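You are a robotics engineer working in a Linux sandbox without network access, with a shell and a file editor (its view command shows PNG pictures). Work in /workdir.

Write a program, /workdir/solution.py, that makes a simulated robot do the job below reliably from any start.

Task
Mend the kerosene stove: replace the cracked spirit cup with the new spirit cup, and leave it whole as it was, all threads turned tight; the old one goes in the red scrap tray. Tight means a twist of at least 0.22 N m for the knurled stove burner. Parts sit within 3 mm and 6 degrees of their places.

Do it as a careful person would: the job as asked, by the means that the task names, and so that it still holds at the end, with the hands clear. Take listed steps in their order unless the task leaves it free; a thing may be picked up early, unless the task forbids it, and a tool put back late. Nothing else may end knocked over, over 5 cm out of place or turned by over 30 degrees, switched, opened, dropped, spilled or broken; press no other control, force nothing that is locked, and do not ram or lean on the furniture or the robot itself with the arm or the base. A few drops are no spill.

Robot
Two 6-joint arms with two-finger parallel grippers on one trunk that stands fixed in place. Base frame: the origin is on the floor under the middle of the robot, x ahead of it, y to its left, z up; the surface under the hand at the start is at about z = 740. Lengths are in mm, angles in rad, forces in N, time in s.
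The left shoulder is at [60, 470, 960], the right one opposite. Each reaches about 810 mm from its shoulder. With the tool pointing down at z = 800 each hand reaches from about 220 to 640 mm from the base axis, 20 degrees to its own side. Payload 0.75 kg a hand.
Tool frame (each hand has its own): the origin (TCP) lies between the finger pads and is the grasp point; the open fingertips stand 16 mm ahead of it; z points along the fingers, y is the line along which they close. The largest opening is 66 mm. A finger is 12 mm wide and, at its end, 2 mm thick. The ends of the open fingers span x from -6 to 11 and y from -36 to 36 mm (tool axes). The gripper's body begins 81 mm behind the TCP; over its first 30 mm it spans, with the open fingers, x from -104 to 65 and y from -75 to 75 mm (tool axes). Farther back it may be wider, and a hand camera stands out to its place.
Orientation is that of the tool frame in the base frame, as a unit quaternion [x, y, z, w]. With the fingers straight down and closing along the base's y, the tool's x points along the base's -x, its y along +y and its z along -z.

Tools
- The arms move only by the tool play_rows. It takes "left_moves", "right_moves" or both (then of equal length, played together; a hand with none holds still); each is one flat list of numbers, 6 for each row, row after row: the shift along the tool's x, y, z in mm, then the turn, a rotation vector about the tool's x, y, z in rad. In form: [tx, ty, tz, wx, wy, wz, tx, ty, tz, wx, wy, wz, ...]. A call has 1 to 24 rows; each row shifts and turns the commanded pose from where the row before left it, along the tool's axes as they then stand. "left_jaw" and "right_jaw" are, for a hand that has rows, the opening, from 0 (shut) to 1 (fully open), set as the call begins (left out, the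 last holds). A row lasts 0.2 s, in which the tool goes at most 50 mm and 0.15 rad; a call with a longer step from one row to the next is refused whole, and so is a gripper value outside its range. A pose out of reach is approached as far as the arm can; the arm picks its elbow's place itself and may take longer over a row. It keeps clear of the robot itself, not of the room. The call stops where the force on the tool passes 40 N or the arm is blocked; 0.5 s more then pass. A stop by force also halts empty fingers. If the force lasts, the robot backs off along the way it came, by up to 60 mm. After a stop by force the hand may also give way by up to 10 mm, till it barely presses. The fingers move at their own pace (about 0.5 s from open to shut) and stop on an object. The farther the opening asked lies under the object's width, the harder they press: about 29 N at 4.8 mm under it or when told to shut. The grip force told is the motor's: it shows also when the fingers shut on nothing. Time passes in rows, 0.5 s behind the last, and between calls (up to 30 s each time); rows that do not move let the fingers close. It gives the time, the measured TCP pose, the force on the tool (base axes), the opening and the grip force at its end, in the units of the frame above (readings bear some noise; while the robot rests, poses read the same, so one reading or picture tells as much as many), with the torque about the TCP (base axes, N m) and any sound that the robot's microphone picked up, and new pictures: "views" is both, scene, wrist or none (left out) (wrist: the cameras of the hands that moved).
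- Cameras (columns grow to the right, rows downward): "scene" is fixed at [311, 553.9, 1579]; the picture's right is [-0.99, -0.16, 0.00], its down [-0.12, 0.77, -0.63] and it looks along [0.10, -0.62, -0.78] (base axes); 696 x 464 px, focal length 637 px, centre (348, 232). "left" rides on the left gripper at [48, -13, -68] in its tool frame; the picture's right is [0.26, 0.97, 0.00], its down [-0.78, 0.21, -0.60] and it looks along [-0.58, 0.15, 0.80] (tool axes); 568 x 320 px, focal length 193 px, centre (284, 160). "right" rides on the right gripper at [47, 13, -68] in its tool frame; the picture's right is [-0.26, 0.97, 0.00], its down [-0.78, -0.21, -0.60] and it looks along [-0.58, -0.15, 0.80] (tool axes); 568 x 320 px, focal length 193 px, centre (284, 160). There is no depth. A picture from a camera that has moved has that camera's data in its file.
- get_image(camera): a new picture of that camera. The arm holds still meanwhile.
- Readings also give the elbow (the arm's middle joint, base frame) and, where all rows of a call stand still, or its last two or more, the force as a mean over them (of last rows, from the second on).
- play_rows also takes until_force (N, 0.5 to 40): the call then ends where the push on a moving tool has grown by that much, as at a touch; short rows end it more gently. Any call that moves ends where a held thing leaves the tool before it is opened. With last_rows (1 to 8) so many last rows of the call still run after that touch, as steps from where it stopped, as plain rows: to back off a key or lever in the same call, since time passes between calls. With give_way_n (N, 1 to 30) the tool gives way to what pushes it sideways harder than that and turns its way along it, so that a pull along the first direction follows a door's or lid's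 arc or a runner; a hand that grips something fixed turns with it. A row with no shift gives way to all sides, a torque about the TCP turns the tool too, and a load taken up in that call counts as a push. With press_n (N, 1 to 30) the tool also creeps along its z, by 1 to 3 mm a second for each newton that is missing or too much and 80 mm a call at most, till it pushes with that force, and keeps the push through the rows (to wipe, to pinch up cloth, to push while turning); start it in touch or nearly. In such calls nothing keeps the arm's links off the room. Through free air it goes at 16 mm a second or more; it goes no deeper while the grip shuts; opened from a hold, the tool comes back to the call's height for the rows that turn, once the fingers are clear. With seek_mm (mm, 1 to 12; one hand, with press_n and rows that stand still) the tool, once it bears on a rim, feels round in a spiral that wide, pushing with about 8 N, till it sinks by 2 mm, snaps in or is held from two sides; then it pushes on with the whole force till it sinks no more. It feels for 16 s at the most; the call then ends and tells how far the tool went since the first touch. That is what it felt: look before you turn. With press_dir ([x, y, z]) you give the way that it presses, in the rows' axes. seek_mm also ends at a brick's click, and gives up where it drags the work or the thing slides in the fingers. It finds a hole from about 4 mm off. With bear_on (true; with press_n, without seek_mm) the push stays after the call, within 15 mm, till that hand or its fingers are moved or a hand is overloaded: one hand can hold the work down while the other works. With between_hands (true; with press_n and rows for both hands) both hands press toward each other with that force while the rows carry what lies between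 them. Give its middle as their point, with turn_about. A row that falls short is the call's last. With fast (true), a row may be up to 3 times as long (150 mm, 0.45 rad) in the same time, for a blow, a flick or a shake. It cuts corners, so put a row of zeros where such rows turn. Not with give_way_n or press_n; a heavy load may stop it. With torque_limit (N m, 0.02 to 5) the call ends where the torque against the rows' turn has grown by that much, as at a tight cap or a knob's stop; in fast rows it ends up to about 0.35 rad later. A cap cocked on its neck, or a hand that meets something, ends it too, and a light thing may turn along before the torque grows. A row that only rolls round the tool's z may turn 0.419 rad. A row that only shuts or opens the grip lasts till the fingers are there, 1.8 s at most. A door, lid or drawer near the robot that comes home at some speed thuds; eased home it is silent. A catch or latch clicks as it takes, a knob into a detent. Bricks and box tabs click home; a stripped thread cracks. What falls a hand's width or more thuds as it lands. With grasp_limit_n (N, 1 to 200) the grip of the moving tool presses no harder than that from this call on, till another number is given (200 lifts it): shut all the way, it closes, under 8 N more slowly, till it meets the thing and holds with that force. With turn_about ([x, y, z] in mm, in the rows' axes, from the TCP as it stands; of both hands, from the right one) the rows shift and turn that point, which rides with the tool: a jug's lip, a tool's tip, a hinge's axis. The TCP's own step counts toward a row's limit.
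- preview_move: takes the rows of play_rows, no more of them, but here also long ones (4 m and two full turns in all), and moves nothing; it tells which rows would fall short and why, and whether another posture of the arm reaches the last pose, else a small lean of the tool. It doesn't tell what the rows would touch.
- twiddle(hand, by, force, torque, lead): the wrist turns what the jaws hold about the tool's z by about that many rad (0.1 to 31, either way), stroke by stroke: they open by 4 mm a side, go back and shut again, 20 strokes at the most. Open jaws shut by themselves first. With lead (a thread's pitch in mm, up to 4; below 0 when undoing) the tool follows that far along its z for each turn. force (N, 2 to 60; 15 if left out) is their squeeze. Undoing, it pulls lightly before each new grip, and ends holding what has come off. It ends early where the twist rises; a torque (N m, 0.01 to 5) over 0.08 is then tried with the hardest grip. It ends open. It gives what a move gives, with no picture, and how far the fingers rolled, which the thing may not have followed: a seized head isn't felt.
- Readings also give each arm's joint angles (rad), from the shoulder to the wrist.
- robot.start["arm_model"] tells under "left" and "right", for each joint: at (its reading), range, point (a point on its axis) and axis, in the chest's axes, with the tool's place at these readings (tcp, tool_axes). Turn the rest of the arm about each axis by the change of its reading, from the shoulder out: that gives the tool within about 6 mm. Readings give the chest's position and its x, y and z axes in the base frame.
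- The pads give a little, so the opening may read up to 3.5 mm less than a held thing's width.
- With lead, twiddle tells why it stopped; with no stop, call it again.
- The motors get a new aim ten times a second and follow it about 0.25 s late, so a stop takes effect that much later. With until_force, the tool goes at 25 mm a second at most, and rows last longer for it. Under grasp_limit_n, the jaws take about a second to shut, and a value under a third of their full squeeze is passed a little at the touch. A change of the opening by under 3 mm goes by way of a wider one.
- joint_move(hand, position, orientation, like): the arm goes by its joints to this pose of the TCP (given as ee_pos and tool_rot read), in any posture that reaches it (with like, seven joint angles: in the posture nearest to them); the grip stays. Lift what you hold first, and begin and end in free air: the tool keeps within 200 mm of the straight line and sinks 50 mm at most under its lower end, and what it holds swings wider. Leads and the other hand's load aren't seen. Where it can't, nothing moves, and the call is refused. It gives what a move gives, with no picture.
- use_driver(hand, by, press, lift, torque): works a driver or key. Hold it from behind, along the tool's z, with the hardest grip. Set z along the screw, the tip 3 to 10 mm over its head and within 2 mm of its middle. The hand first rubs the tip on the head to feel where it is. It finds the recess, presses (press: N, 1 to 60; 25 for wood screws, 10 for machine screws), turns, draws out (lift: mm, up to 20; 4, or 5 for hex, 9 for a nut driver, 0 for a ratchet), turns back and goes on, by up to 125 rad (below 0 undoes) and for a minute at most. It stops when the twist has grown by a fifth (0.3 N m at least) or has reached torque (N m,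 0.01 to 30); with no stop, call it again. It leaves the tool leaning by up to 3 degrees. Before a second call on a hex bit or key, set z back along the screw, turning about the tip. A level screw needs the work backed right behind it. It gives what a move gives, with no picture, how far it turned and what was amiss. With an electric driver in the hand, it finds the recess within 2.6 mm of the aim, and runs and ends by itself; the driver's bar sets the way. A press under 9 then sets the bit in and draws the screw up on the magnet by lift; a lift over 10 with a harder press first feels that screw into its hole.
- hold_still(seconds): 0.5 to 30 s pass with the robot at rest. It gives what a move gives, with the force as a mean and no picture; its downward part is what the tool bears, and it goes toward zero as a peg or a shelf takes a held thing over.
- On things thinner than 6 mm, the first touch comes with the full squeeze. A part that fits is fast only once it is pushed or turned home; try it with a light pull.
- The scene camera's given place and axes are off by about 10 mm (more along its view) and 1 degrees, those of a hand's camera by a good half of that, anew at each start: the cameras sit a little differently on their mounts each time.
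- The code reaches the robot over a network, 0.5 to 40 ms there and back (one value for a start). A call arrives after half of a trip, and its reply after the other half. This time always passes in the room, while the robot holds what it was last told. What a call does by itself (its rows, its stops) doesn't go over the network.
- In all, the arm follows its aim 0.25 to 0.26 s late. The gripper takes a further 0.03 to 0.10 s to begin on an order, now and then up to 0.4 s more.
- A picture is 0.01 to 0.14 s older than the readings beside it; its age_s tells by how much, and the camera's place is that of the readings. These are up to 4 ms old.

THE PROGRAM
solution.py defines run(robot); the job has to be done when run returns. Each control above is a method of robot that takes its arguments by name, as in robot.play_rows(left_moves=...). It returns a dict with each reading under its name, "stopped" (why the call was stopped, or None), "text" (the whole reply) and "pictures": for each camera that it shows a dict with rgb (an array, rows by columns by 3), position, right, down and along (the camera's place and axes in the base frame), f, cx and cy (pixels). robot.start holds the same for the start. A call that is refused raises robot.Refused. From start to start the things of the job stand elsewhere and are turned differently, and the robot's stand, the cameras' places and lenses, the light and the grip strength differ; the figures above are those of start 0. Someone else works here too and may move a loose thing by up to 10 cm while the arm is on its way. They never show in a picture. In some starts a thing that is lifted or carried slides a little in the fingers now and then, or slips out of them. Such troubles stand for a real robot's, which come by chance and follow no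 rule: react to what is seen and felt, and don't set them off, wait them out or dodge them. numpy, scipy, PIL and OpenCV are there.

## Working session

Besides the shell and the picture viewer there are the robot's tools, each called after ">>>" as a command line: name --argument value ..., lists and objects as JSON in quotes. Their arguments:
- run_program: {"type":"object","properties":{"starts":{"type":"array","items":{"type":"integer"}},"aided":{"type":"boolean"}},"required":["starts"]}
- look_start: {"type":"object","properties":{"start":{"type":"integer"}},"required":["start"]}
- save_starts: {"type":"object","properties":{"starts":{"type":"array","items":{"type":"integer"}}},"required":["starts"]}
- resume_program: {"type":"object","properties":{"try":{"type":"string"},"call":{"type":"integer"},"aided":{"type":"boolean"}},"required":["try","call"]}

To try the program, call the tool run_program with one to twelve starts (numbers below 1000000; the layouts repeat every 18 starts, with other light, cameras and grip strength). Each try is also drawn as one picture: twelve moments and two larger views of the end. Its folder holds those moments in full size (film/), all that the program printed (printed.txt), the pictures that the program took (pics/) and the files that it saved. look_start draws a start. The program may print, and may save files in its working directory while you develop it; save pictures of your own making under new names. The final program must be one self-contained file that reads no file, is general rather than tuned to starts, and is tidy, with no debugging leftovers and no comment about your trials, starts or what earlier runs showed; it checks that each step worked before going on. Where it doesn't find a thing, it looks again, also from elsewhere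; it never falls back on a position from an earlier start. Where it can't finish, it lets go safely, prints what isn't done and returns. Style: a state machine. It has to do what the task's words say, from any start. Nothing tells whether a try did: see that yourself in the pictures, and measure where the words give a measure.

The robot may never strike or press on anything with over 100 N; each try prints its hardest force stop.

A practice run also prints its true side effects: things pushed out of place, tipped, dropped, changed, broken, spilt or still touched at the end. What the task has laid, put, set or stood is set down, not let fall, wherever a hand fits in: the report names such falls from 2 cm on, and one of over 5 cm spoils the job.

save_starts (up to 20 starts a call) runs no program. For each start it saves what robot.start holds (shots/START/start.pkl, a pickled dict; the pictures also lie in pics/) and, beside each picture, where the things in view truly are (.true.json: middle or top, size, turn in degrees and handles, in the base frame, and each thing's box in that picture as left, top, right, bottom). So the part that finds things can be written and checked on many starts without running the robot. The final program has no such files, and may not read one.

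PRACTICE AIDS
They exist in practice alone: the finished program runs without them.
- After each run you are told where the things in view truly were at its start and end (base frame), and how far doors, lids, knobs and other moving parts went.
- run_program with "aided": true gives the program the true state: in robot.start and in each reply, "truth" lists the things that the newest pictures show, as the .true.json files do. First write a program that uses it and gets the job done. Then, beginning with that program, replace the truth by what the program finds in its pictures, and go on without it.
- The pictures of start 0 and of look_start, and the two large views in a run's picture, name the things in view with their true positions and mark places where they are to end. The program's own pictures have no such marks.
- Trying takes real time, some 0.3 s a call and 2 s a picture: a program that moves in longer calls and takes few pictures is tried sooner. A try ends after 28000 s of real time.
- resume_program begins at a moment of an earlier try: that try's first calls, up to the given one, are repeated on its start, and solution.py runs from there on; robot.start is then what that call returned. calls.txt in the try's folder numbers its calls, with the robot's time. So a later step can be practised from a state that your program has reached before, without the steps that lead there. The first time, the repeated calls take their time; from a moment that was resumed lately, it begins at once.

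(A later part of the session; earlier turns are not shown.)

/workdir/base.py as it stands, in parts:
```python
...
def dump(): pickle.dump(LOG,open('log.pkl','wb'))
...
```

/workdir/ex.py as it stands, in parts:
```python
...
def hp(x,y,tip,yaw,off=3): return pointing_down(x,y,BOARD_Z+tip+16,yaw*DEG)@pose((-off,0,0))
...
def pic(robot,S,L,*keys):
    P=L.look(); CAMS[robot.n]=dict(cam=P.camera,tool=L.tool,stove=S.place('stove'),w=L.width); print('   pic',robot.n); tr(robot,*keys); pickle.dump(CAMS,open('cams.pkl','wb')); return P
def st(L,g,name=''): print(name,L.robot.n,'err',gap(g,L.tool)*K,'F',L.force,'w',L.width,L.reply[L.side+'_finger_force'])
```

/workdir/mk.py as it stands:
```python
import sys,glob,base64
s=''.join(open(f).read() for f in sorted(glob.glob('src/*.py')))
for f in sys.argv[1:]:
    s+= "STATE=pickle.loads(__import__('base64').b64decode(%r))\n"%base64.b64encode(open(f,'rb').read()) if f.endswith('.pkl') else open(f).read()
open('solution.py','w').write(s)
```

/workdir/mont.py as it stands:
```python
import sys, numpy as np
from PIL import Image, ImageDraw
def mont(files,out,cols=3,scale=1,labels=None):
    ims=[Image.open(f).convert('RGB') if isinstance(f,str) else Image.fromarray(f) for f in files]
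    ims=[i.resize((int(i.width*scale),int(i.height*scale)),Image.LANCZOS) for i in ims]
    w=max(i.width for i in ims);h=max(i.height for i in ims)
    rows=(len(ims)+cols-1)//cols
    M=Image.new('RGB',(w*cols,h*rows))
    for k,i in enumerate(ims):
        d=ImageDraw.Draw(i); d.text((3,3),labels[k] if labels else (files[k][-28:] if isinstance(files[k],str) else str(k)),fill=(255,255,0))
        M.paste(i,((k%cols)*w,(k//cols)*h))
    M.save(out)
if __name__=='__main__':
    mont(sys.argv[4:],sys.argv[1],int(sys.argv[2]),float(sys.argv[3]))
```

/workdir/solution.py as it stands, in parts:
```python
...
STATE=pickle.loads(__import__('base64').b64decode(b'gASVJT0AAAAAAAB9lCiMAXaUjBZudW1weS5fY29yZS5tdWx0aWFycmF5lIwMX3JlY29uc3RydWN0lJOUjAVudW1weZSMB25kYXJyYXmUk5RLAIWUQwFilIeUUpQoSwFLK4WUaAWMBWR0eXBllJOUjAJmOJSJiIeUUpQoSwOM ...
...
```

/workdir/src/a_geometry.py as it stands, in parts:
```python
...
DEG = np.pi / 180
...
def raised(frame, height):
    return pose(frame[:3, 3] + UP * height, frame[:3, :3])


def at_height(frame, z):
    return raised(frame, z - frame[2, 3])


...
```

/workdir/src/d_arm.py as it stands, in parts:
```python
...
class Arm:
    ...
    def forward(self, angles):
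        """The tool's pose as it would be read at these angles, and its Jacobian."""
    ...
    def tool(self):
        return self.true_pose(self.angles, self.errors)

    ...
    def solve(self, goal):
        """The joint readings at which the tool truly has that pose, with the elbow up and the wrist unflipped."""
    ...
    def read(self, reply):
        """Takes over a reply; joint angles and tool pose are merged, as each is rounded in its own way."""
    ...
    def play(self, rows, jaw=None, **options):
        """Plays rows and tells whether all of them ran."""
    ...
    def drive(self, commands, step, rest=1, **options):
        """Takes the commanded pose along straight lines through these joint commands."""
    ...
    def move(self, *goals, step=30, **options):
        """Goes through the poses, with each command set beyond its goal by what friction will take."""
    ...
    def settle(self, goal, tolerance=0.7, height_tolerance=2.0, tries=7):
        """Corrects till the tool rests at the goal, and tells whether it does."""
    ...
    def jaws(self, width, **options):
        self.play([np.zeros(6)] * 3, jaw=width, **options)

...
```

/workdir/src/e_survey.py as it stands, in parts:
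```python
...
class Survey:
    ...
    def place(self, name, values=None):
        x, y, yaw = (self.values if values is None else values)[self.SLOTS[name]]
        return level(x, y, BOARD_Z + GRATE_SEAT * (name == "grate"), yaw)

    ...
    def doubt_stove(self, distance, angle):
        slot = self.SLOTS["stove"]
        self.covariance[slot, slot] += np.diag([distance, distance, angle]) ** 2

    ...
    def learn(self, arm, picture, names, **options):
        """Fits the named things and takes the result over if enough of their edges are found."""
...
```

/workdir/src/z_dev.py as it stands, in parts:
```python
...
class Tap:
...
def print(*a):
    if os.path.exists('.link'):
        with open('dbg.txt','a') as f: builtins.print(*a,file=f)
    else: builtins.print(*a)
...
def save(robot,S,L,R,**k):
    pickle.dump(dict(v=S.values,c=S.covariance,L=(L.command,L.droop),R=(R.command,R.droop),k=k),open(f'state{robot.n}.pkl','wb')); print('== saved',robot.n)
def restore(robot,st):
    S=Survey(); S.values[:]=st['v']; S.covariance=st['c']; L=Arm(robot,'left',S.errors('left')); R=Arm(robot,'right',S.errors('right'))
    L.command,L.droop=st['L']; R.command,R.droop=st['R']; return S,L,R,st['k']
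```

View /workdir/v/a.png

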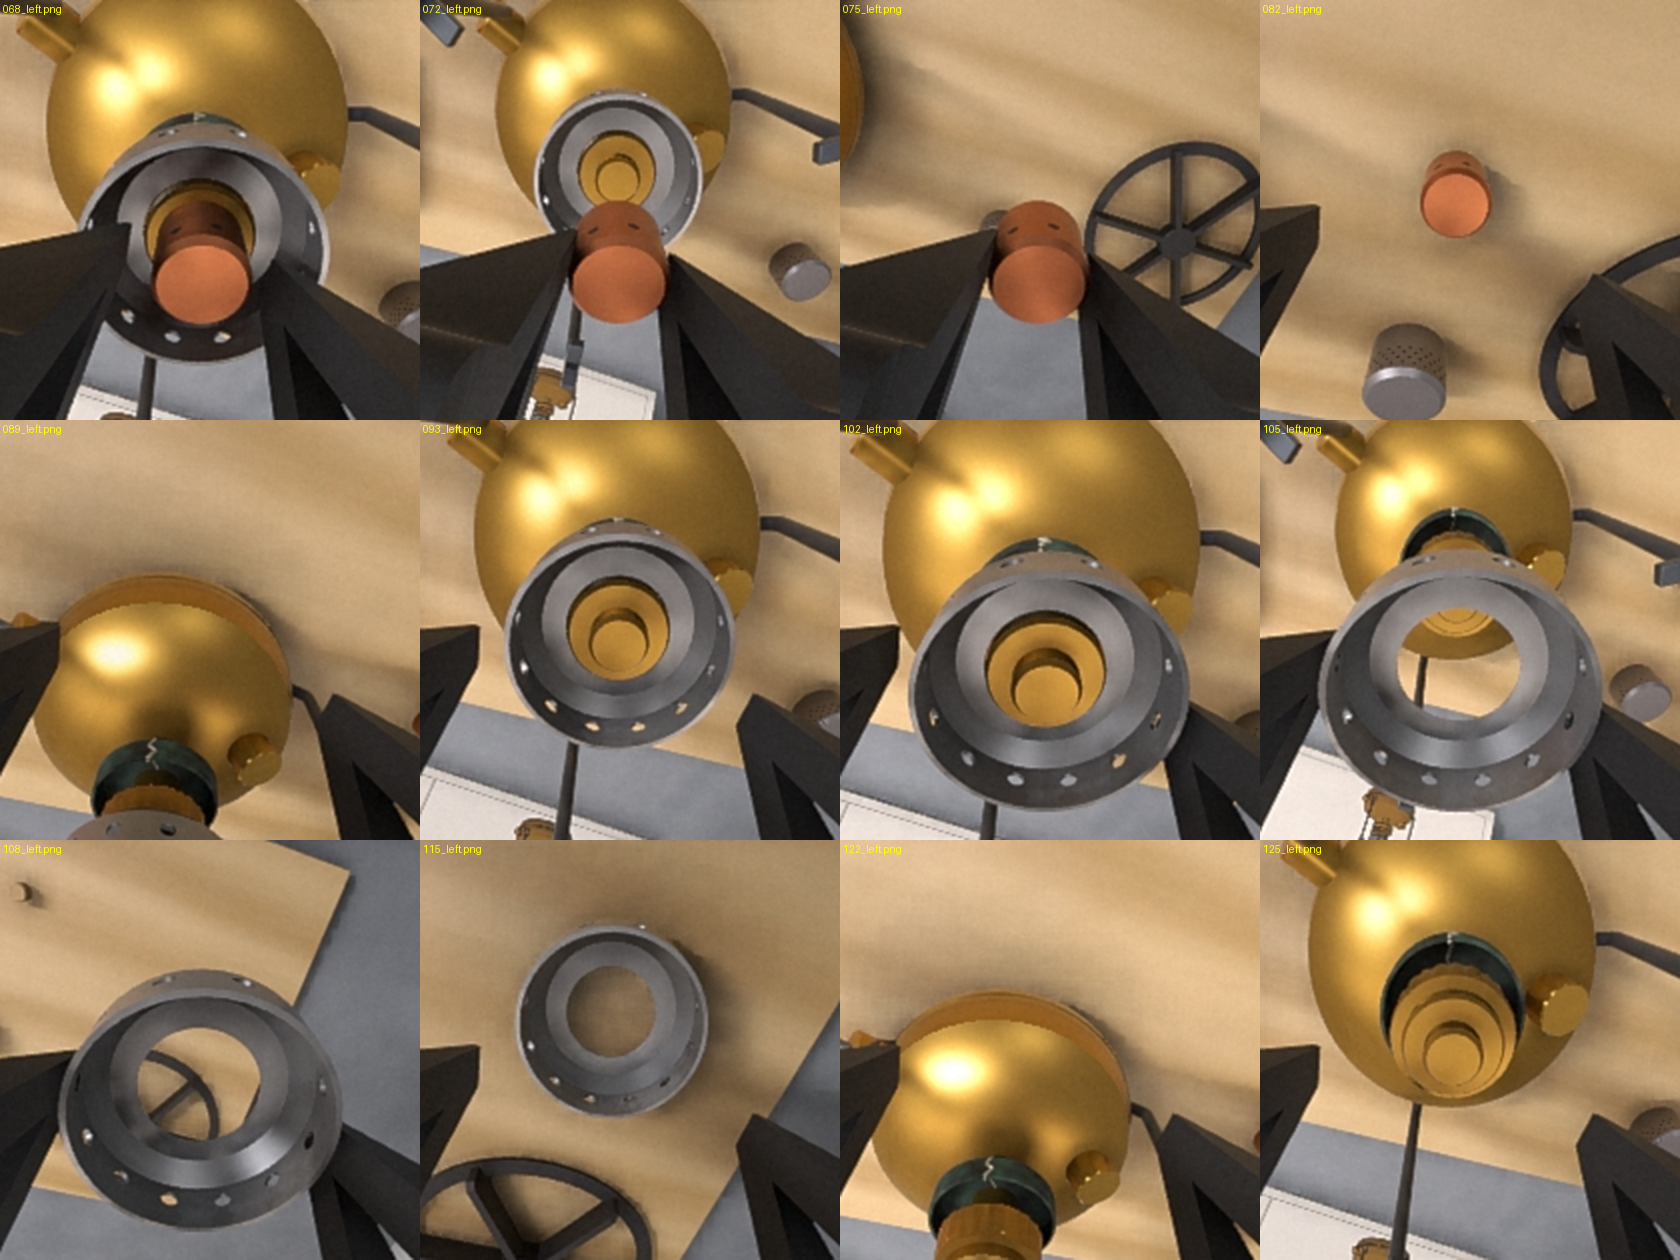

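```bash
cd /workdir && cat > e7.py <<'E'
def run(robot):
    robot=Tap(robot)
    try:
        S,L,R,k=restore(robot,STATE)
        P=pic(robot,S,L); S.doubt_stove(2,.03); print(S.values[34:]); print(S.learn(L,P,['stove','board']),P.counts.ravel(),S.values[34:])
        x,y=S.place('stove')[:2,3]
        g=hp(x,y,106,0,0); up=raised(g,20)
        L.move(up,jaw=48); L.settle(up); L.move(g,step=5); L.settle(g,.5); st(L,g,'at'); pic(robot,S,L,'burner','tank'); L.jaws(48); save(robot,S,L,R)
        for i in range(6):
            L.read(robot.twiddle(hand='left',by=-3.1,force=20,torque=0.6,lead=-1.5)); st(L,g,'tw'); print(L.reply['text'][:600] if i==0 else '',L.reply['time_s'],L.reply['left_torque'])
            pic(robot,S,L,'burner','tank','cracked')
            if L.width<40: break
    except Exception: print(traceback.format_exc())
    finally: pickle.dump(robot.log,open('log.pkl','wb'))
E
python3 mk.py runs/008_start0/state52.pkl ex.py e7.py; cat > last.sh <<'E'
D=$(ls -d runs/* | tail -1); echo $D; cat $D/dbg.txt; ls $D/pics | grep -v json | tr '\n' ' '; tail -1 $D/calls.txt
E
```

```text
(no output)
```

>>> resume_program --try "008_start0" --call 104 --aided true

```text
start 0: the program ran to its end; ended at 493 s after 24 calls; force stops 0; side effects: none; picture: runs/009_start0/film.png
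truly, at the start (base frame, mm): new spirit cup middle [343.0, -71.0, 756.0], turned -125.0 degrees; steel wind collar middle [404.0, 130.0, 880.0], turned -90.0 degrees; perforated outer cap middle [404.0, 130.0, 886.0], turned -90.0 degrees; black pan grate middle [404.0, 130.0, 915.0], turned -90.0 degrees; knurled stove burner middle [404.0, 130.0, 859.0], turned -90.0 degrees; cracked spirit cup middle [404.0, 130.0, 840.0], turned -90.0 degrees; kero scrap top [444.0, -60.0, 753.0], turned -90.0 degrees; red scrap tray middle [444.0, -60.0, 763.0], turned -90.0 degrees; brass stove tank middle [409.0, 118.0, 833.0], turned -90.0 degrees; kerosene stove board middle [379.0, 130.0, 750.0], turned -90.0 degrees; kerosene stove leaflet middle [699.0, 23.0, 873.0], turned -100.0 degrees
truly, at the end (base frame, mm): new spirit cup middle [343.0, -71.0, 756.0], turned -125.0 degrees; steel wind collar middle [294.0, 434.0, 760.0], turned -91.0 degrees; copper inner cap middle [382.0, 297.0, 760.0], turned -97.0 degrees; perforated outer cap middle [465.0, 299.0, 765.0], turned -90.0 degrees; black pan grate middle [431.0, 426.0, 757.0], turned -91.0 degrees; knurled stove burner middle [397.0, 144.0, 859.0], turned 91.0 degrees; cracked spirit cup middle [397.0, 144.0, 840.0], turned -39.0 degrees; kero scrap top [444.0, -60.0, 753.0], turned -90.0 degrees; brass stove tank middle [409.0, 147.0, 833.0], turned -9.0 degrees; kerosene stove board middle [379.0, 130.0, 750.0], turned -90.0 degrees; red scrap tray middle [444.0, -60.0, 763.0], turned -90.0 degrees; kerosene stove leaflet middle [699.0, 23.0, 873.0], turned -100.0 degrees; teal pack towel middle [415.0, -612.0, 761.0], its own corners [[511.0, -531.0, 741.0], [486.0, -605.0, 741.0], [375.0, -714.0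, 758.0], [432.0, -541.0, 747.0]], 22% lying open
```

```bash
cd /workdir && sh last.sh
```

```text
runs/009_start0
   pic 1
[379.5  120.06  -0.02 404.64 118.81  -0.02 404.77 118.69  -0.02]
True [111 148  29  30] [379.52 120.34  -0.02 403.94 119.95  -0.02 404.75 118.79  -0.02]
at 10 err [-0.43  0.2  -1.22  0.27  0.45 -0.22] F [ 0.9 -0.2  1.5] w 48.0 0.1
   pic 11
      T knurled stove burner [403.0, 131.0, 859.0] [38.0, 38.0, 47.0] yaw -90.0 tilt 0
      T brass stove tank [408.0, 119.0, 833.0] [159.0, 143.0, 168.0] yaw -90.0 tilt 0
== saved 12
   EXTRA 13 {'fingers rolled': -1.798, 'strokes': 5}
tw 13 err [  -3.94   -2.55   17.65   -1.35   -0.58 -130.66] F [ 0.97 -0.43  0.14] w 65.9 0.0
time_s: 225.1
left_ee_pos: [411.5, 137.4, 850.2]
left_tool_rot: [0.904, -0.426, -0.018, -0.035]
left_ft_force: [3.0, -2.5, 0.1]
left_mean force: [0.97, -0.43, 0.14]
left_torque: [0.04, 0.04, -0.06]
left_gripper_width: 65.9
left_finger_force: 0.0
left_joint angles: [0.78, 0.613, 0.0, 1.377, -0.056, 1.21, 3.06]
left_elbow: [216.9, 315.0, 1171.0]
right_ee_pos: [255.2, -423.5, 1080.5]
right_tool_rot: [0.0, 1.0, 0.008, 0.009]
right_ft_force: [0.7, 1.7, 0.3]
right_mean force: [0.08, 0.09, -0.06]
right_torque: [-0.01, 0.01, -0.01]
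right_gripper_width: 65.9
right_finger_force: 0.0
right_joint angles:  225.1 [0.04, 0.04, -0.06]
   pic 14
      T knurled stove burner [405.0, 130.0, 859.0] [38.0, 38.0, 47.0] yaw 10.0 tilt 0
      T cracked spirit cup [406.0, 131.0, 840.0] [50.0, 50.0, 14.0] yaw -90.0 tilt 0
      T brass stove tank [410.0, 118.0, 833.0] [159.0, 143.0, 168.0] yaw -90.0 tilt 0
   STOP 15 the arm has no room for the strokes
   EXTRA 15 {'fingers rolled': -0.052, 'strokes': 3}
tw 15 err [  -4.09   -2.25   23.24   -2.57   -1.29 -131.33] F [-0.9 -0.7  2.9] w 49.1 18.8
 278.7 [-0.03, -0.05, -0.08]
   pic 16
      T knurled stove burner [407.0, 131.0, 859.0] [38.0, 38.0, 47.0] yaw 10.0 tilt 0
      T cracked spirit cup [407.0, 131.0, 840.0] [50.0, 50.0, 14.0] yaw -90.0 tilt 0
      T brass stove tank [411.0, 119.0, 833.0] [159.0, 143.0, 168.0] yaw -90.0 tilt 0
   STOP 17 the arm has no room for the strokes
   EXTRA 17 {'fingers rolled': -0.052, 'strokes': 3}
tw 17 err [  -6.5    -2.22   18.95   -3.44   -1.62 -131.73] F [ 2.7 -1.5  0.2] w 48.4 19.1
 333.1 [0.07, 0.06, -0.06]
   pic 18
      T knurled stove burner [416.0, 125.0, 859.0] [38.0, 38.0, 47.0] yaw 2.0 tilt 0
      T cracked spirit cup [416.0, 124.0, 840.0] [50.0, 50.0, 14.0] yaw -111.0 tilt 1
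      T brass stove tank [418.0, 113.0, 833.0] [159.0, 143.0, 168.0] yaw -98.0 tilt 0
   STOP 19 the arm has no room for the strokes
   EXTRA 19 {'fingers rolled': -0.052, 'strokes': 3}
tw 19 err [  -7.46   -3.59   39.37   -3.33   -3.69 -132.85] F [ 4.  -4.8  4. ] w 44.9 17.9
 386.5 [-0.02, -0.01, -0.13]
   pic 20
      T knurled stove burner [418.0, 126.0, 859.0] [38.0, 38.0, 47.0] yaw 3.0 tilt 0
      T cracked spirit cup [418.0, 127.0, 840.0] [50.0, 50.0, 14.0] yaw -113.0 tilt 0
      T brass stove tank [421.0, 114.0, 833.0] [159.0, 143.0, 168.0] yaw -97.0 tilt 0
   EXTRA 21 {'fingers rolled': -0.367, 'strokes': 3}
tw 21 err [ -6.51  -6.54  40.16   2.97   1.23 -91.95] F [-2.72  2.47  1.05] w 65.9 0.0
 446.2 [0.07, -0.04, -0.03]
   pic 22
      T knurled stove burner [412.0, 140.0, 859.0] [38.0, 38.0, 47.0] yaw 8.0 tilt 0
      T cracked spirit cup [411.0, 140.0, 840.0] [50.0, 50.0, 14.0] yaw -97.0 tilt 0
      T brass stove tank [416.0, 128.0, 833.0] [159.0, 143.0, 168.0] yaw -92.0 tilt 0
   STOP 23 the force on the tool changed by as much as was asked; the commanded pose is now the measured one
   EXTRA 23 {'fingers rolled': -1.745, 'strokes': 2}
tw 23 err [  -1.93   -8.     14.62    3.14   -0.76 -126.04] F [-1.   0.6  1.4] w 65.9 0.0
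 492.8 [-0.08, 0.14, 0.02]
   pic 24
      T knurled stove burner [397.0, 144.0, 859.0] [38.0, 38.0, 47.0] yaw 91.0 tilt 0
      T cracked spirit cup [397.0, 144.0, 840.0] [50.0, 50.0, 14.0] yaw -39.0 tilt 0
      T brass stove tank [409.0, 147.0, 833.0] [159.0, 143.0, 168.0] yaw -9.0 tilt 0
129_left.png 140_left.png 144_left.png 147_left.png 150_left.png 153_left.png 156_left.png 159_left.png 128 492.8 s get_image
```

```bash
cd /workdir && cat >> ex.py <<'E'
def roll(L,angle,rate=.4,**o):
    n=int(abs(angle)/rate)+1; L.command=L.command+[0,0,0,0,0,angle]
    return L.play([[0,0,0,0,0,-angle/n]]*n+[[0]*6],**o)
E
cat > e8.py <<'E'
def run(robot):
    robot=Tap(robot)
    try:
        S,L,R,k=restore(robot,STATE)
        x,y=S.place('stove')[:2,3]
        for tip in (106,103,100,97,94):
            g=hp(x,y,tip,0,0); L.move(g,step=5,jaw=60); L.settle(g,1,1); st(L,g,'at %d'%tip)
            roll(L,1.6,.2); st(L,hp(x,y,tip,1.6/DEG,0)); pic(robot,S,L,'tank'); roll(L,-1.6,.2)
    except Exception: print(traceback.format_exc())
    finally: pickle.dump(robot.log,open('log.pkl','wb'))
E
python3 mk.py runs/009_start0/state12.pkl ex.py e8.py
```

```text
(no output)
```

>>> resume_program --try "009_start0" --call 116 --aided true

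```text
start 0: the program ran to its end; ended at 203 s after 34 calls; force stops 0; side effects: kero tank is still touched; picture: runs/010_start0/film.png
truly, at the start (base frame, mm): new spirit cup middle [343.0, -71.0, 756.0], turned -125.0 degrees; steel wind collar middle [404.0, 130.0, 880.0], turned -90.0 degrees; perforated outer cap middle [404.0, 130.0, 886.0], turned -90.0 degrees; black pan grate middle [404.0, 130.0, 915.0], turned -90.0 degrees; knurled stove burner middle [404.0, 130.0, 859.0], turned -90.0 degrees; cracked spirit cup middle [404.0, 130.0, 840.0], turned -90.0 degrees; kero scrap top [444.0, -60.0, 753.0], turned -90.0 degrees; red scrap tray middle [444.0, -60.0, 763.0], turned -90.0 degrees; brass stove tank middle [409.0, 118.0, 833.0], turned -90.0 degrees; kerosene stove board middle [379.0, 130.0, 750.0], turned -90.0 degrees; kerosene stove leaflet middle [699.0, 23.0, 873.0], turned -100.0 degrees
truly, at the end (base frame, mm): new spirit cup middle [343.0, -71.0, 756.0], turned -125.0 degrees; steel wind collar middle [294.0, 434.0, 760.0], turned -91.0 degrees; copper inner cap middle [382.0, 297.0, 760.0], turned -97.0 degrees; perforated outer cap middle [465.0, 299.0, 765.0], turned -90.0 degrees; black pan grate middle [431.0, 426.0, 757.0], turned -91.0 degrees; knurled stove burner middle [403.0, 136.0, 859.0], turned -89.0 degrees; cracked spirit cup middle [403.0, 136.0, 840.0], turned -89.0 degrees; kero scrap top [444.0, -60.0, 753.0], turned -90.0 degrees; brass stove tank middle [407.0, 124.0, 833.0], turned -89.0 degrees; kerosene stove board middle [379.0, 130.0, 750.0], turned -90.0 degrees; red scrap tray middle [444.0, -60.0, 763.0], turned -90.0 degrees; kerosene stove leaflet middle [699.0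, 23.0, 873.0], turned -100.0 degrees; teal pack towel middle [415.0, -612.0, 761.0], its own corners [[511.0, -531.0, 741.0], [486.0, -605.0, 741.0], [375.0, -714.0, 758.0], [432.0, -541.0, 747.0]], 22% lying open
```

```bash
cd /workdir && sh last.sh; cat > e9.py <<'E'
def run(robot):
    robot=Tap(robot)
    try:
        S,L,R,k=restore(robot,STATE)
        x,y=S.place('stove')[:2,3]; g=hp(x,y,106,0,0)
        roll(L,-1.6)
        for i in range(8):
            L.jaws(0); st(L,g,'shut')
            if i==0:
                for j in range(6): roll(L,.1,.05); st(L,g,'r'); print('      ',L.reply['left_torque'],((L.command-L.angles)*1000).round())
                pic(robot,S,L,'burner','tank','cracked'); roll(L,2.6,.25)
            else: roll(L,3.2,.25)
            st(L,g,'rolled'); print('      ',L.reply['left_torque'],((L.command-L.angles)*1000).round())
            c=L.command.copy(); z0=L.tool[2,3]; J=L.forward(L.angles)[1]
            L.drive([c+np.linalg.solve(J,[0,0,14,0,0,0])],step=5,rest=3); st(L,g,'pull'); pic(robot,S,L,'burner','tank','cracked')
            if L.tool[2,3]-z0>6: break
            L.drive([c],step=5); L.jaws(48); roll(L,-3.2); save(robot,S,L,R)
    except Exception: print(traceback.format_exc())
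    finally: pickle.dump(robot.log,open('log.pkl','wb'))
E
python3 mk.py runs/009_start0/state12.pkl ex.py e9.py
```

```text
runs/010_start0
at 106 1 err [-0.05  0.59  0.35 -0.21 -0.07  0.12] F [-5.2  6.4 -0.5] w 60.1 0.0
 2 err [-0.78  1.73 -0.2   0.04 -0.07  0.58] F [-2.   1.8  1.2] w 60.1 0.1
   pic 3
      T brass stove tank [408.0, 119.0, 833.0] [159.0, 143.0, 168.0] yaw -90.0 tilt 0
at 103 8 err [-0.11 -0.47  0.83 -0.23  0.08 -0.08] F [ 1.1 -1.  -2.8] w 60.1 0.1
 9 err [-1.05  1.44 -0.86  0.34  0.38  0.08] F [ 4.4 -3.4 -1.2] w 60.1 0.2
   pic 10
      T brass stove tank [408.0, 119.0, 833.0] [159.0, 143.0, 168.0] yaw -90.0 tilt 0
at 100 15 err [ 0.24 -0.3   0.55 -0.23 -0.22  0.09] F [-3.3  3.3 -0.9] w 60.1 0.1
 16 err [-1.22  2.02  0.19  0.24  0.39  0.49] F [ 2.5 -3.1 -0.2] w 60.1 0.0
   pic 17
      T brass stove tank [408.0, 119.0, 833.0] [159.0, 143.0, 168.0] yaw -89.0 tilt 0
at 97 26 err [ 0.89  1.02 -0.56 -0.24 -0.19 -0.25] F [-5.3  5.7  0.1] w 60.1 0.2
 27 err [ 0.65  1.83 -0.35 -0.15 -0.1  -0.01] F [-4.1  3.4  1.3] w 60.1 0.0
   pic 28
      T brass stove tank [408.0, 119.0, 833.0] [159.0, 143.0, 168.0] yaw -89.0 tilt 0
at 94 31 err [0.16 0.91 0.81 0.18 0.24 0.1 ] F [ 5.1 -6.5  2.9] w 59.7 0.2
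 32 err [ 2.5  -2.9   2.56 -0.6  -0.46  0.78] F [-1.1  0.6  1. ] w 60.1 0.0
   pic 33
      T brass stove tank [409.0, 123.0, 833.0] [159.0, 143.0, 168.0] yaw -85.0 tilt 0
146_left.png 154_left.png 162_left.png 175_left.png 180_left.png 150 203.3 s play_rows
```

>>> resume_program --try "009_start0" --call 116 --aided true

```text
start 0: the program ran to its end; ended at 262 s after 64 calls; force stops 0; side effects: none; picture: runs/011_start0/film.png
truly, at the start (base frame, mm): new spirit cup middle [343.0, -71.0, 756.0], turned -125.0 degrees; steel wind collar middle [404.0, 130.0, 880.0], turned -90.0 degrees; perforated outer cap middle [404.0, 130.0, 886.0], turned -90.0 degrees; black pan grate middle [404.0, 130.0, 915.0], turned -90.0 degrees; knurled stove burner middle [404.0, 130.0, 859.0], turned -90.0 degrees; cracked spirit cup middle [404.0, 130.0, 840.0], turned -90.0 degrees; kero scrap top [444.0, -60.0, 753.0], turned -90.0 degrees; red scrap tray middle [444.0, -60.0, 763.0], turned -90.0 degrees; brass stove tank middle [409.0, 118.0, 833.0], turned -90.0 degrees; kerosene stove board middle [379.0, 130.0, 750.0], turned -90.0 degrees; kerosene stove leaflet middle [699.0, 23.0, 873.0], turned -100.0 degrees
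truly, at the end (base frame, mm): new spirit cup middle [343.0, -71.0, 756.0], turned -125.0 degrees; steel wind collar middle [294.0, 434.0, 760.0], turned -91.0 degrees; copper inner cap middle [382.0, 297.0, 760.0], turned -97.0 degrees; perforated outer cap middle [465.0, 299.0, 765.0], turned -90.0 degrees; black pan grate middle [431.0, 426.0, 757.0], turned -91.0 degrees; knurled stove burner middle [401.0, 130.0, 863.0], turned -65.0 degrees; cracked spirit cup middle [402.0, 130.0, 840.0], turned -92.0 degrees; kero scrap top [444.0, -60.0, 753.0], turned -90.0 degrees; brass stove tank middle [405.0, 118.0, 833.0], turned -92.0 degrees; kerosene stove board middle [379.0, 130.0, 750.0], turned -90.0 degrees; red scrap tray middle [444.0, -60.0, 763.0], turned -90.0 degrees; kerosene stove leaflet middle [699.0, 23.0, 873.0], turned -100.0 degrees; teal pack towel middle [415.0, -612.0, 761.0], its own corners [[511.0, -531.0, 741.0], [486.0, -605.0, 741.0], [375.0, -714.0, 758.0], [432.0, -541.0, 747.0]], 22% lying open
```

```bash
cd /workdir && sh last.sh | grep -v cracked | cut -c1-130
```

```text
runs/011_start0
shut 2 err [ 0.2  -0.7   1.57 -0.29  0.   90.63] F [0.83 0.05 2.5 ] w 37.1 28.7
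r 3 err [ 0.18 -0.61  1.55 -0.29  0.04 86.1 ] F [-1.2  1.9  0.9] w 37.1 29.2
       [-0.02, 0.03, -0.17] [ 4. -0.  7.  2. -3. 12.]
r 4 err [ 0.16 -0.69  1.55 -0.28  0.05 80.29] F [-1.   1.3  2.1] w 37.1 29.6
       [-0.01, -0.02, -0.15] [ 4. -0.  7.  2. -3. 11.]
r 5 err [ 0.2  -0.73  1.43 -0.29  0.02 74.5 ] F [-0.1  2.4  2.2] w 37.1 28.7
       [0.03, -0.03, -0.13] [ 4. -0.  8.  2. -5. 10.]
r 6 err [ 0.2  -0.72  1.42 -0.26  0.04 68.58] F [-1.7  2.5  1.1] w 37.1 29.5
       [-0.01, -0.12, -0.13] [ 4. -0.  8.  1. -5.  7.]
r 7 err [ 0.19 -0.73  1.42 -0.27  0.05 63.07] F [0.  1.5 2.8] w 37.1 29.0
       [0.1, 0.01, -0.14] [ 4. -0.  8.  1. -5. 10.]
r 8 err [ 0.19 -0.73  1.43 -0.28  0.07 57.36] F [0.2 0.7 2.6] w 37.1 29.1
       [0.05, 0.06, -0.12] [ 4. -0.  8.  2. -5. 10.]
   pic 9
      T knurled stove burner [403.0, 131.0, 859.0] [38.0, 38.0, 47.0] yaw -56.0 tilt 0
      T brass stove tank [407.0, 119.0, 833.0] [159.0, 143.0, 168.0] yaw -90.0 tilt 0
rolled 10 err [  0.1   -0.95   1.03  -0.13   0.37 -91.82] F [1.6 0.  5.8] w 37.1 28.9
       [0.07, 0.26, -0.08] [ 4. -0.  9.  2. -7.  7.]
pull 11 err [  3.4   -3.95   0.82  -1.61   0.38 -91.82] F [-0.98  1.66 -7.72] w 37.1 29.5
   pic 12
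      T knurled stove burner [400.0, 134.0, 860.0] [38.0, 38.0, 47.0] yaw 93.0 tilt 0
      T brass stove tank [404.0, 122.0, 833.0] [159.0, 143.0, 168.0] yaw -92.0 tilt 0
== saved 15
shut 16 err [ 1.66 -0.11  1.8  -0.21 -0.22 91.17] F [-2.9   2.53  1.12] w 37.1 28.9
rolled 17 err [  1.78  -2.1    1.23  -0.67   0.26 -91.97] F [-3.4  4.1  5.7] w 37.1 28.8
       [-0.18, 0.23, -0.07] [  4.   1.   7.  -0. -14.   5.]
pull 18 err [  4.36  -4.84   0.84  -1.97   0.58 -91.82] F [-2.99  3.81 -8.36] w 37.1 28.6
   pic 19
      T knurled stove burner [399.0, 133.0, 861.0] [38.0, 38.0, 47.0] yaw -84.0 tilt 0
      T brass stove tank [403.0, 121.0, 833.0] [159.0, 143.0, 168.0] yaw -92.0 tilt 0
== saved 22
shut 23 err [ 1.97  0.63  1.64 -0.12 -0.17 91.15] F [ 0.22 -0.35  2.99] w 36.7 29.4
rolled 24 err [  1.79  -0.56   0.94  -0.43   0.15 -91.51] F [-3.5  3.5  3. ] w 36.7 29.2
       [-0.07, 0.07, -0.06] [  3.  -0.  10.  -2. -12.  12.]
pull 25 err [  4.15  -3.84   0.78  -1.74   0.55 -91.61] F [-1.22  2.02 -7.8 ] w 36.7 29.5
   pic 26
      T knurled stove burner [399.0, 133.0, 861.0] [38.0, 38.0, 47.0] yaw 100.0 tilt 0
      T brass stove tank [402.0, 121.0, 833.0] [159.0, 143.0, 168.0] yaw -94.0 tilt 0
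== saved 29
shut 30 err [ 1.51  0.97  1.54 -0.19 -0.01 90.97] F [-0.1  -0.18  2.91] w 36.7 28.9
rolled 31 err [  1.22  -2.96   0.78  -0.78   0.33 -91.8 ] F [-2.5  3.6  6.2] w 36.7 29.1
       [0.04, 0.05, -0.16] [  6.   1.   9.   1. -17.   9.]
pull 32 err [  3.32  -4.49   0.38  -1.7    0.34 -91.82] F [-2.25  3.33 -8.31] w 36.7 29.6
   pic 33
      T knurled stove burner [400.0, 133.0, 862.0] [38.0, 38.0, 47.0] yaw -77.0 tilt 0
      T brass stove tank [403.0, 120.0, 833.0] [159.0, 143.0, 168.0] yaw -94.0 tilt 0
== saved 36
shut 37 err [ 1.32  0.48  1.69 -0.28 -0.07 90.98] F [ 0.16 -0.28  2.16] w 36.7 29.2
rolled 38 err [  1.57  -0.87   0.97  -0.45   0.25 -91.69] F [-2.2  3.5  3.6] w 36.7 28.9
       [-0.11, 0.1, -0.14] [  3.  -0.  10.  -0. -12.   9.]
pull 39 err [  4.57  -4.08   0.36  -1.97   0.32 -91.66] F [-4.06  4.29 -8.37] w 36.7 28.7
   pic 40
      T knurled stove burner [398.0, 134.0, 863.0] [38.0, 38.0, 47.0] yaw 106.0 tilt 1
      T brass stove tank [402.0, 121.0, 834.0] [159.0, 143.0, 168.0] yaw -94.0 tilt 1
== saved 43
shut 44 err [ 2.22  1.17  2.1  -0.18 -0.19 91.34] F [-0.78  0.78  0.94] w 36.7 29.4
rolled 45 err [  2.35  -0.41   1.43  -0.53   0.16 -91.33] F [-2.6  1.9  4.2] w 36.7 29.1
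       [-0.04, -0.01, -0.14] [  1.  -1.   9.  -2. -12.  14.]
pull 46 err [  3.13  -1.14  -0.41  -1.17   0.17 -91.54] F [ 1.41 -0.57 -4.32] w 36.7 28.7
   pic 47
      T knurled stove burner [400.0, 130.0, 866.0] [38.0, 38.0, 47.0] yaw -71.0 tilt 1
      T brass stove tank [404.0, 117.0, 833.0] [159.0, 143.0, 168.0] yaw -92.0 tilt 0
== saved 50
shut 51 err [ 2.12  0.85  2.12 -0.29 -0.18 91.37] F [-0.76  0.42  1.34] w 36.7 28.8
rolled 52 err [  1.66   0.29   2.08  -0.27   0.14 -91.57] F [-1.4  1.2  1. ] w 36.7 29.0
       [-0.04, 0.0, -0.08] [ 2. -2.  9. -2. -6. 10.]
pull 53 err [  3.36  -1.14  -0.96  -1.36   0.13 -91.54] F [ 0.48 -0.2  -4.66] w 36.7 28.8
   pic 54
      T knurled stove burner [400.0, 131.0, 867.0] [38.0, 38.0, 47.0] yaw 112.0 tilt 1
      T brass stove tank [404.0, 119.0, 833.0] [159.0, 143.0, 168.0] yaw -92.0 tilt 0
== saved 57
shut 58 err [ 2.22  1.79  1.62 -0.16 -0.01 91.36] F [ 1.03 -1.51  2.6 ] w 37.1 29.0
rolled 59 err [  1.8   -1.63   1.69  -0.72   0.31 -91.41] F [-0.5  1.2  5.6] w 37.1 28.9
       [0.11, 0.15, -0.12] [  3.  -2.  10.   1. -14.  14.]
pull 60 err [  2.63  -2.45  -0.09  -1.35   0.31 -91.57] F [ 1.11 -0.5  -4.37] w 37.1 29.2
   pic 61
      T knurled stove burner [400.0, 131.0, 866.0] [38.0, 38.0, 47.0] yaw -65.0 tilt 1
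      T brass stove tank [405.0, 118.0, 833.0] [159.0, 143.0, 168.0] yaw -92.0 tilt 0
== saved 64
154_left.png 157_left.png 165_left.png 174_left.png 182_left.png 190_left.png 198_left.png 205_left.png 213_left.png 180 261.6 s p
```

```bash
cd /workdir && cat >> ex.py <<'E'
def refit(robot,S,L):
    P=pic(robot,S,L,'tank'); S.doubt_stove(3,.05); print('refit',S.learn(L,P,['stove','board'],reaches=(10,8,6,4,3,2,2)),P.counts.ravel(),S.values[37:40]); return S.place('stove')[:2,3]
E
cat > e10.py <<'E'
def run(robot):
    robot=Tap(robot)
    try:
        S,L,R,k=restore(robot,STATE)
        x,y=S.place('stove')[:2,3]
        L.move(hp(x-2,y,150,-90),jaw=66); L.move(hp(x,y,170,0)); x,y=refit(robot,S,L)
        for name,tip,bottom,opening,yaw,spot,off in [('burner',110,90,50,0,(-70,160),0),('cracked',88,84,58,0,(-120,80),3)]:
            print('---',name)
            g=hp(x,y,tip,yaw,off); up=raised(g,25)
            L.move(up,jaw=opening); L.settle(up); st(L,up,'above')
            L.move(g,step=5); L.settle(g); st(L,g,'at'); pic(robot,S,L,name,'tank')
            L.jaws(0); st(L,g,'shut')
            up=raised(L.tool,20); L.move(up,step=4); st(L,up,'lift1'); pic(robot,S,L,name,'tank')
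            up=raised(g,185-bottom); L.move(up,step=10,rest=3); st(L,up,'lifted'); pic(robot,S,L,name,'tank')
            p=hp(x+spot[0],y+spot[1],tip-bottom,yaw,off)
            L.move(at_height(p,up[2,3])); pic(robot,S,L); L.move(raised(p,20)); st(L,p,'over'); L.move(raised(p,-1),step=4,rest=3); st(L,p,'down')
            L.jaws(opening); st(L,p,'open'); L.move(raised(p,50),step=15); L.jaws(66); pic(robot,S,L,name)
            L.move(hp(x+spot[0]-60,y+spot[1]+20,50,-20));L.move(hp(x+spot[0]-60,y+spot[1]+20,20,-20)); pic(robot,S,L,name)
            L.move(at_height(L.tool,960)); L.move(hp(x-50,y,185,0)); L.move(hp(x-50,y,110,0)); pic(robot,S,L,'tank')
            L.move(hp(x-50,y,160,0)); L.move(hp(x,y,130,0)); pic(robot,S,L); L.move(hp(x,y,170,0)); x,y=refit(robot,S,L); L.jaws(66); save(robot,S,L,R)
    except Exception: print(traceback.format_exc())
    finally: pickle.dump(robot.log,open('log.pkl','wb'))
E
python3 mk.py runs/011_start0/state64.pkl ex.py e10.py
```

```text
(no output)
```

>>> resume_program --try "011_start0" --call 180 --aided true

```text
start 0: the program ran to its end; ended at 342 s after 73 calls; force stops 1, the hardest at 41 N; side effects: none; picture: runs/012_start0/film.png
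truly, at the start (base frame, mm): new spirit cup middle [343.0, -71.0, 756.0], turned -125.0 degrees; steel wind collar middle [404.0, 130.0, 880.0], turned -90.0 degrees; perforated outer cap middle [404.0, 130.0, 886.0], turned -90.0 degrees; black pan grate middle [404.0, 130.0, 915.0], turned -90.0 degrees; knurled stove burner middle [404.0, 130.0, 859.0], turned -90.0 degrees; cracked spirit cup middle [404.0, 130.0, 840.0], turned -90.0 degrees; kero scrap top [444.0, -60.0, 753.0], turned -90.0 degrees; red scrap tray middle [444.0, -60.0, 763.0], turned -90.0 degrees; brass stove tank middle [409.0, 118.0, 833.0], turned -90.0 degrees; kerosene stove board middle [379.0, 130.0, 750.0], turned -90.0 degrees; kerosene stove leaflet middle [699.0, 23.0, 873.0], turned -100.0 degrees
truly, at the end (base frame, mm): new spirit cup middle [343.0, -71.0, 756.0], turned -125.0 degrees; steel wind collar middle [294.0, 434.0, 760.0], turned -91.0 degrees; copper inner cap middle [382.0, 297.0, 760.0], turned -97.0 degrees; perforated outer cap middle [465.0, 299.0, 765.0], turned -90.0 degrees; black pan grate middle [431.0, 426.0, 757.0], turned -91.0 degrees; knurled stove burner middle [328.0, 287.0, 772.0], turned -66.0 degrees; cracked spirit cup middle [290.0, 197.0, 756.0], turned -94.0 degrees; kero scrap top [444.0, -60.0, 753.0], turned -90.0 degrees; brass stove tank middle [397.0, 120.0, 833.0], turned -93.0 degrees; kerosene stove board middle [379.0, 130.0, 750.0], turned -90.0 degrees; red scrap tray middle [444.0, -60.0, 763.0], turned -90.0 degrees; kerosene stove leaflet middle [699.0, 23.0, 873.0], turned -100.0 degrees; teal pack towel middle [415.0, -612.0, 761.0], its own corners [[511.0, -531.0, 741.0], [486.0, -605.0, 741.0], [375.0, -714.0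, 758.0], [432.0, -541.0, 747.0]], 22% lying open
```

```bash
cd /workdir && sh last.sh | cut -c1-330 | sed 's/\[159.0, 143.0, 168.0\]//'
```

```text
runs/012_start0
   pic 3
      T brass stove tank [405.0, 118.0, 833.0]  yaw -92.0 tilt 0
refit False [ 61 164  31  32] [403.94 119.95  -0.02]
--- burner
above 7 err [ 0.46 -0.1  -0.06  0.06 -0.16  0.11] F [-0.7  2.5  1.6] w 49.9 0.1
at 12 err [-0.01  0.44  1.35 -0.14 -0.23 -0.12] F [ 4.3 -3.9 -1.1] w 49.9 0.0
   pic 13
      T knurled stove burner [401.0, 130.0, 863.0] [38.0, 38.0, 47.0] yaw -65.0 tilt 0
      T brass stove tank [405.0, 118.0, 833.0]  yaw -92.0 tilt 0
shut 14 err [ 0.06  0.28  1.33 -0.04 -0.16 -0.14] F [ 6.01 -4.88  0.91] w 37.1 29.1
lift1 15 err [ 0.77 -1.    2.93 -0.48 -0.33  0.03] F [ 0.6  0.2 -4.4] w 37.1 29.3
   pic 16
      T knurled stove burner [400.0, 131.0, 881.0] [38.0, 38.0, 47.0] yaw -65.0 tilt 0
      T brass stove tank [404.0, 119.0, 833.0]  yaw -92.0 tilt 0
lifted 17 err [1.25 0.42 0.18 0.39 0.25 0.26] F [ 0.44 -0.53 -4.3 ] w 37.1 29.2
   pic 18
      T knurled stove burner [400.0, 131.0, 960.0] [38.0, 38.0, 47.0] yaw -65.0 tilt 1
      T brass stove tank [404.0, 119.0, 833.0]  yaw -92.0 tilt 0
   pic 20
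over 21 err [ -1.16   0.65 -21.34   0.    -0.08  -0.57] F [ 0.8 -1.2  1.3] w 37.1 29.2
down 22 err [0.06 0.73 0.89 0.25 0.14 0.37] F [ 1.2  -0.21  2.36] w 37.1 29.2
open 23 err [ 1.24 -0.03  2.2   0.01 -0.2   0.49] F [-0.55  0.57  2.09] w 49.9 0.1
   pic 26
      T knurled stove burner [328.0, 287.0, 772.0] [38.0, 38.0, 47.0] yaw -66.0 tilt 0
   pic 29
      T knurled stove burner [328.0, 287.0, 772.0] [38.0, 38.0, 47.0] yaw -66.0 tilt 0
   pic 33
      T brass stove tank [404.0, 118.0, 833.0]  yaw -92.0 tilt 0
   pic 36
   pic 38
      T brass stove tank [400.0, 120.0, 833.0]  yaw -93.0 tilt 0
refit False [ 59 150  32  34] [403.94 119.95  -0.02]
== saved 39
--- cracked
above 44 err [-0.21 -0.31  0.47 -0.26 -0.1  -0.04] F [ 0.6 -0.4 -1. ] w 58.1 0.1
at 46 err [-0.26 -0.51  0.63  0.14  0.15  0.19] F [-2.   2.4  1.5] w 58.1 0.1
   pic 47
      T cracked spirit cup [396.0, 132.0, 840.0] [50.0, 50.0, 14.0] yaw -93.0 tilt 0
      T brass stove tank [400.0, 120.0, 833.0]  yaw -93.0 tilt 0
shut 48 err [ 0.07 -1.44  0.68  0.01 -0.12  0.06] F [-3.59  3.75  0.74] w 48.4 29.2
lift1 49 err [ 0.62  0.48  1.62 -0.09 -0.31 -0.03] F [ 0.9 -0.7 -4.5] w 48.4 29.1
   pic 50
      T cracked spirit cup [395.0, 131.0, 859.0] [50.0, 50.0, 14.0] yaw -94.0 tilt 1
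      T brass stove tank [400.0, 119.0, 833.0]  yaw -93.0 tilt 0
lifted 51 err [-0.58 -0.21 -0.21  0.06  0.11 -0.19] F [ 0.29 -0.37 -3.62] w 48.4 29.7
   pic 52
      T cracked spirit cup [397.0, 131.0, 942.0] [50.0, 50.0, 14.0] yaw -94.0 tilt 1
      T brass stove tank [400.0, 119.0, 833.0]  yaw -93.0 tilt 0
   pic 54
over 55 err [-12.95   6.08 -38.93   2.55   2.63  -0.49] F [-7.8  9.4 27.6] w 48.4 28.8
   STOP 56 stopped in row 5 (left hand): the force on the tool passed its limit at 41 N (the readings are from after the stop); the commanded pose is now the measured one
   EXTRA 56 {'stops so far': '1, the hardest at 41 N', 'stopped in row 5 (left hand)': 'the force on the tool passed its limit at 41 N (the readings are from after the stop); the commanded pose is now the measured one'}
down 56 err [-14.95   8.2  -37.5    3.11   3.08  -0.68] F [ 0.4 -0.9 -1.2] w 48.4 29.0
   EXTRA 57 {'stops so far': '1, the hardest at 41 N'}
open 57 err [-14.94   8.14 -37.5    3.12   3.07  -0.59] F [ 0.99 -1.43 -0.27] w 58.1 0.1
   EXTRA 58 {'stops so far': '1, the hardest at 41 N'}
   EXTRA 59 {'stops so far': '1, the hardest at 41 N'}
   pic 60
      T cracked spirit cup [290.0, 197.0, 756.0] [50.0, 50.0, 14.0] yaw -94.0 tilt 0
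   EXTRA 61 {'stops so far': '1, the hardest at 41 N'}
   EXTRA 62 {'stops so far': '1, the hardest at 41 N'}
   pic 63
      T cracked spirit cup [290.0, 197.0, 756.0] [50.0, 50.0, 14.0] yaw -94.0 tilt 0
   EXTRA 64 {'stops so far': '1, the hardest at 41 N'}
   EXTRA 65 {'stops so far': '1, the hardest at 41 N'}
   EXTRA 66 {'stops so far': '1, the hardest at 41 N'}
   pic 67
      T brass stove tank [399.0, 119.0, 833.0]  yaw -93.0 tilt 0
   EXTRA 68 {'stops so far': '1, the hardest at 41 N'}
   EXTRA 69 {'stops so far': '1, the hardest at 41 N'}
   pic 70
   EXTRA 71 {'stops so far': '1, the hardest at 41 N'}
   pic 72
      T brass stove tank [397.0, 120.0, 833.0]  yaw -93.0 tilt 0
refit False [ 59 150  32  33] [403.94 119.95  -0.02]
   EXTRA 73 {'stops so far': '1, the hardest at 41 N'}
== saved 73
221_left.png 232_left.png 235_left.png 237_left.png 239_left.png 246_left.png 249_left.png 253_left.png 256_left.png 259_left.png 268_left.png 271_left.png 273_left.png 276_left.png 282_left.png 285_left.png 289_left.png 293_left.png 295_left.png 253 342.4 s play_rows
```

```bash
cd /workdir && python3 - <<'E'
from mont import *
fs=[f'runs/012_start0/pics/{n:03d}_left.png' for n in (232,235,239,246,249,253,256,268,271,276,289,293)]
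mont([np.array(Image.open(f).convert('RGB'))[o:o+210,190:400] for f,o in zip(fs,[0,0,0,0,80,50,0,0,0,0,50,0])],'v/a.png',4,2,labels=[f[-12:] for f in fs])
E
```

```text
(no output)
```

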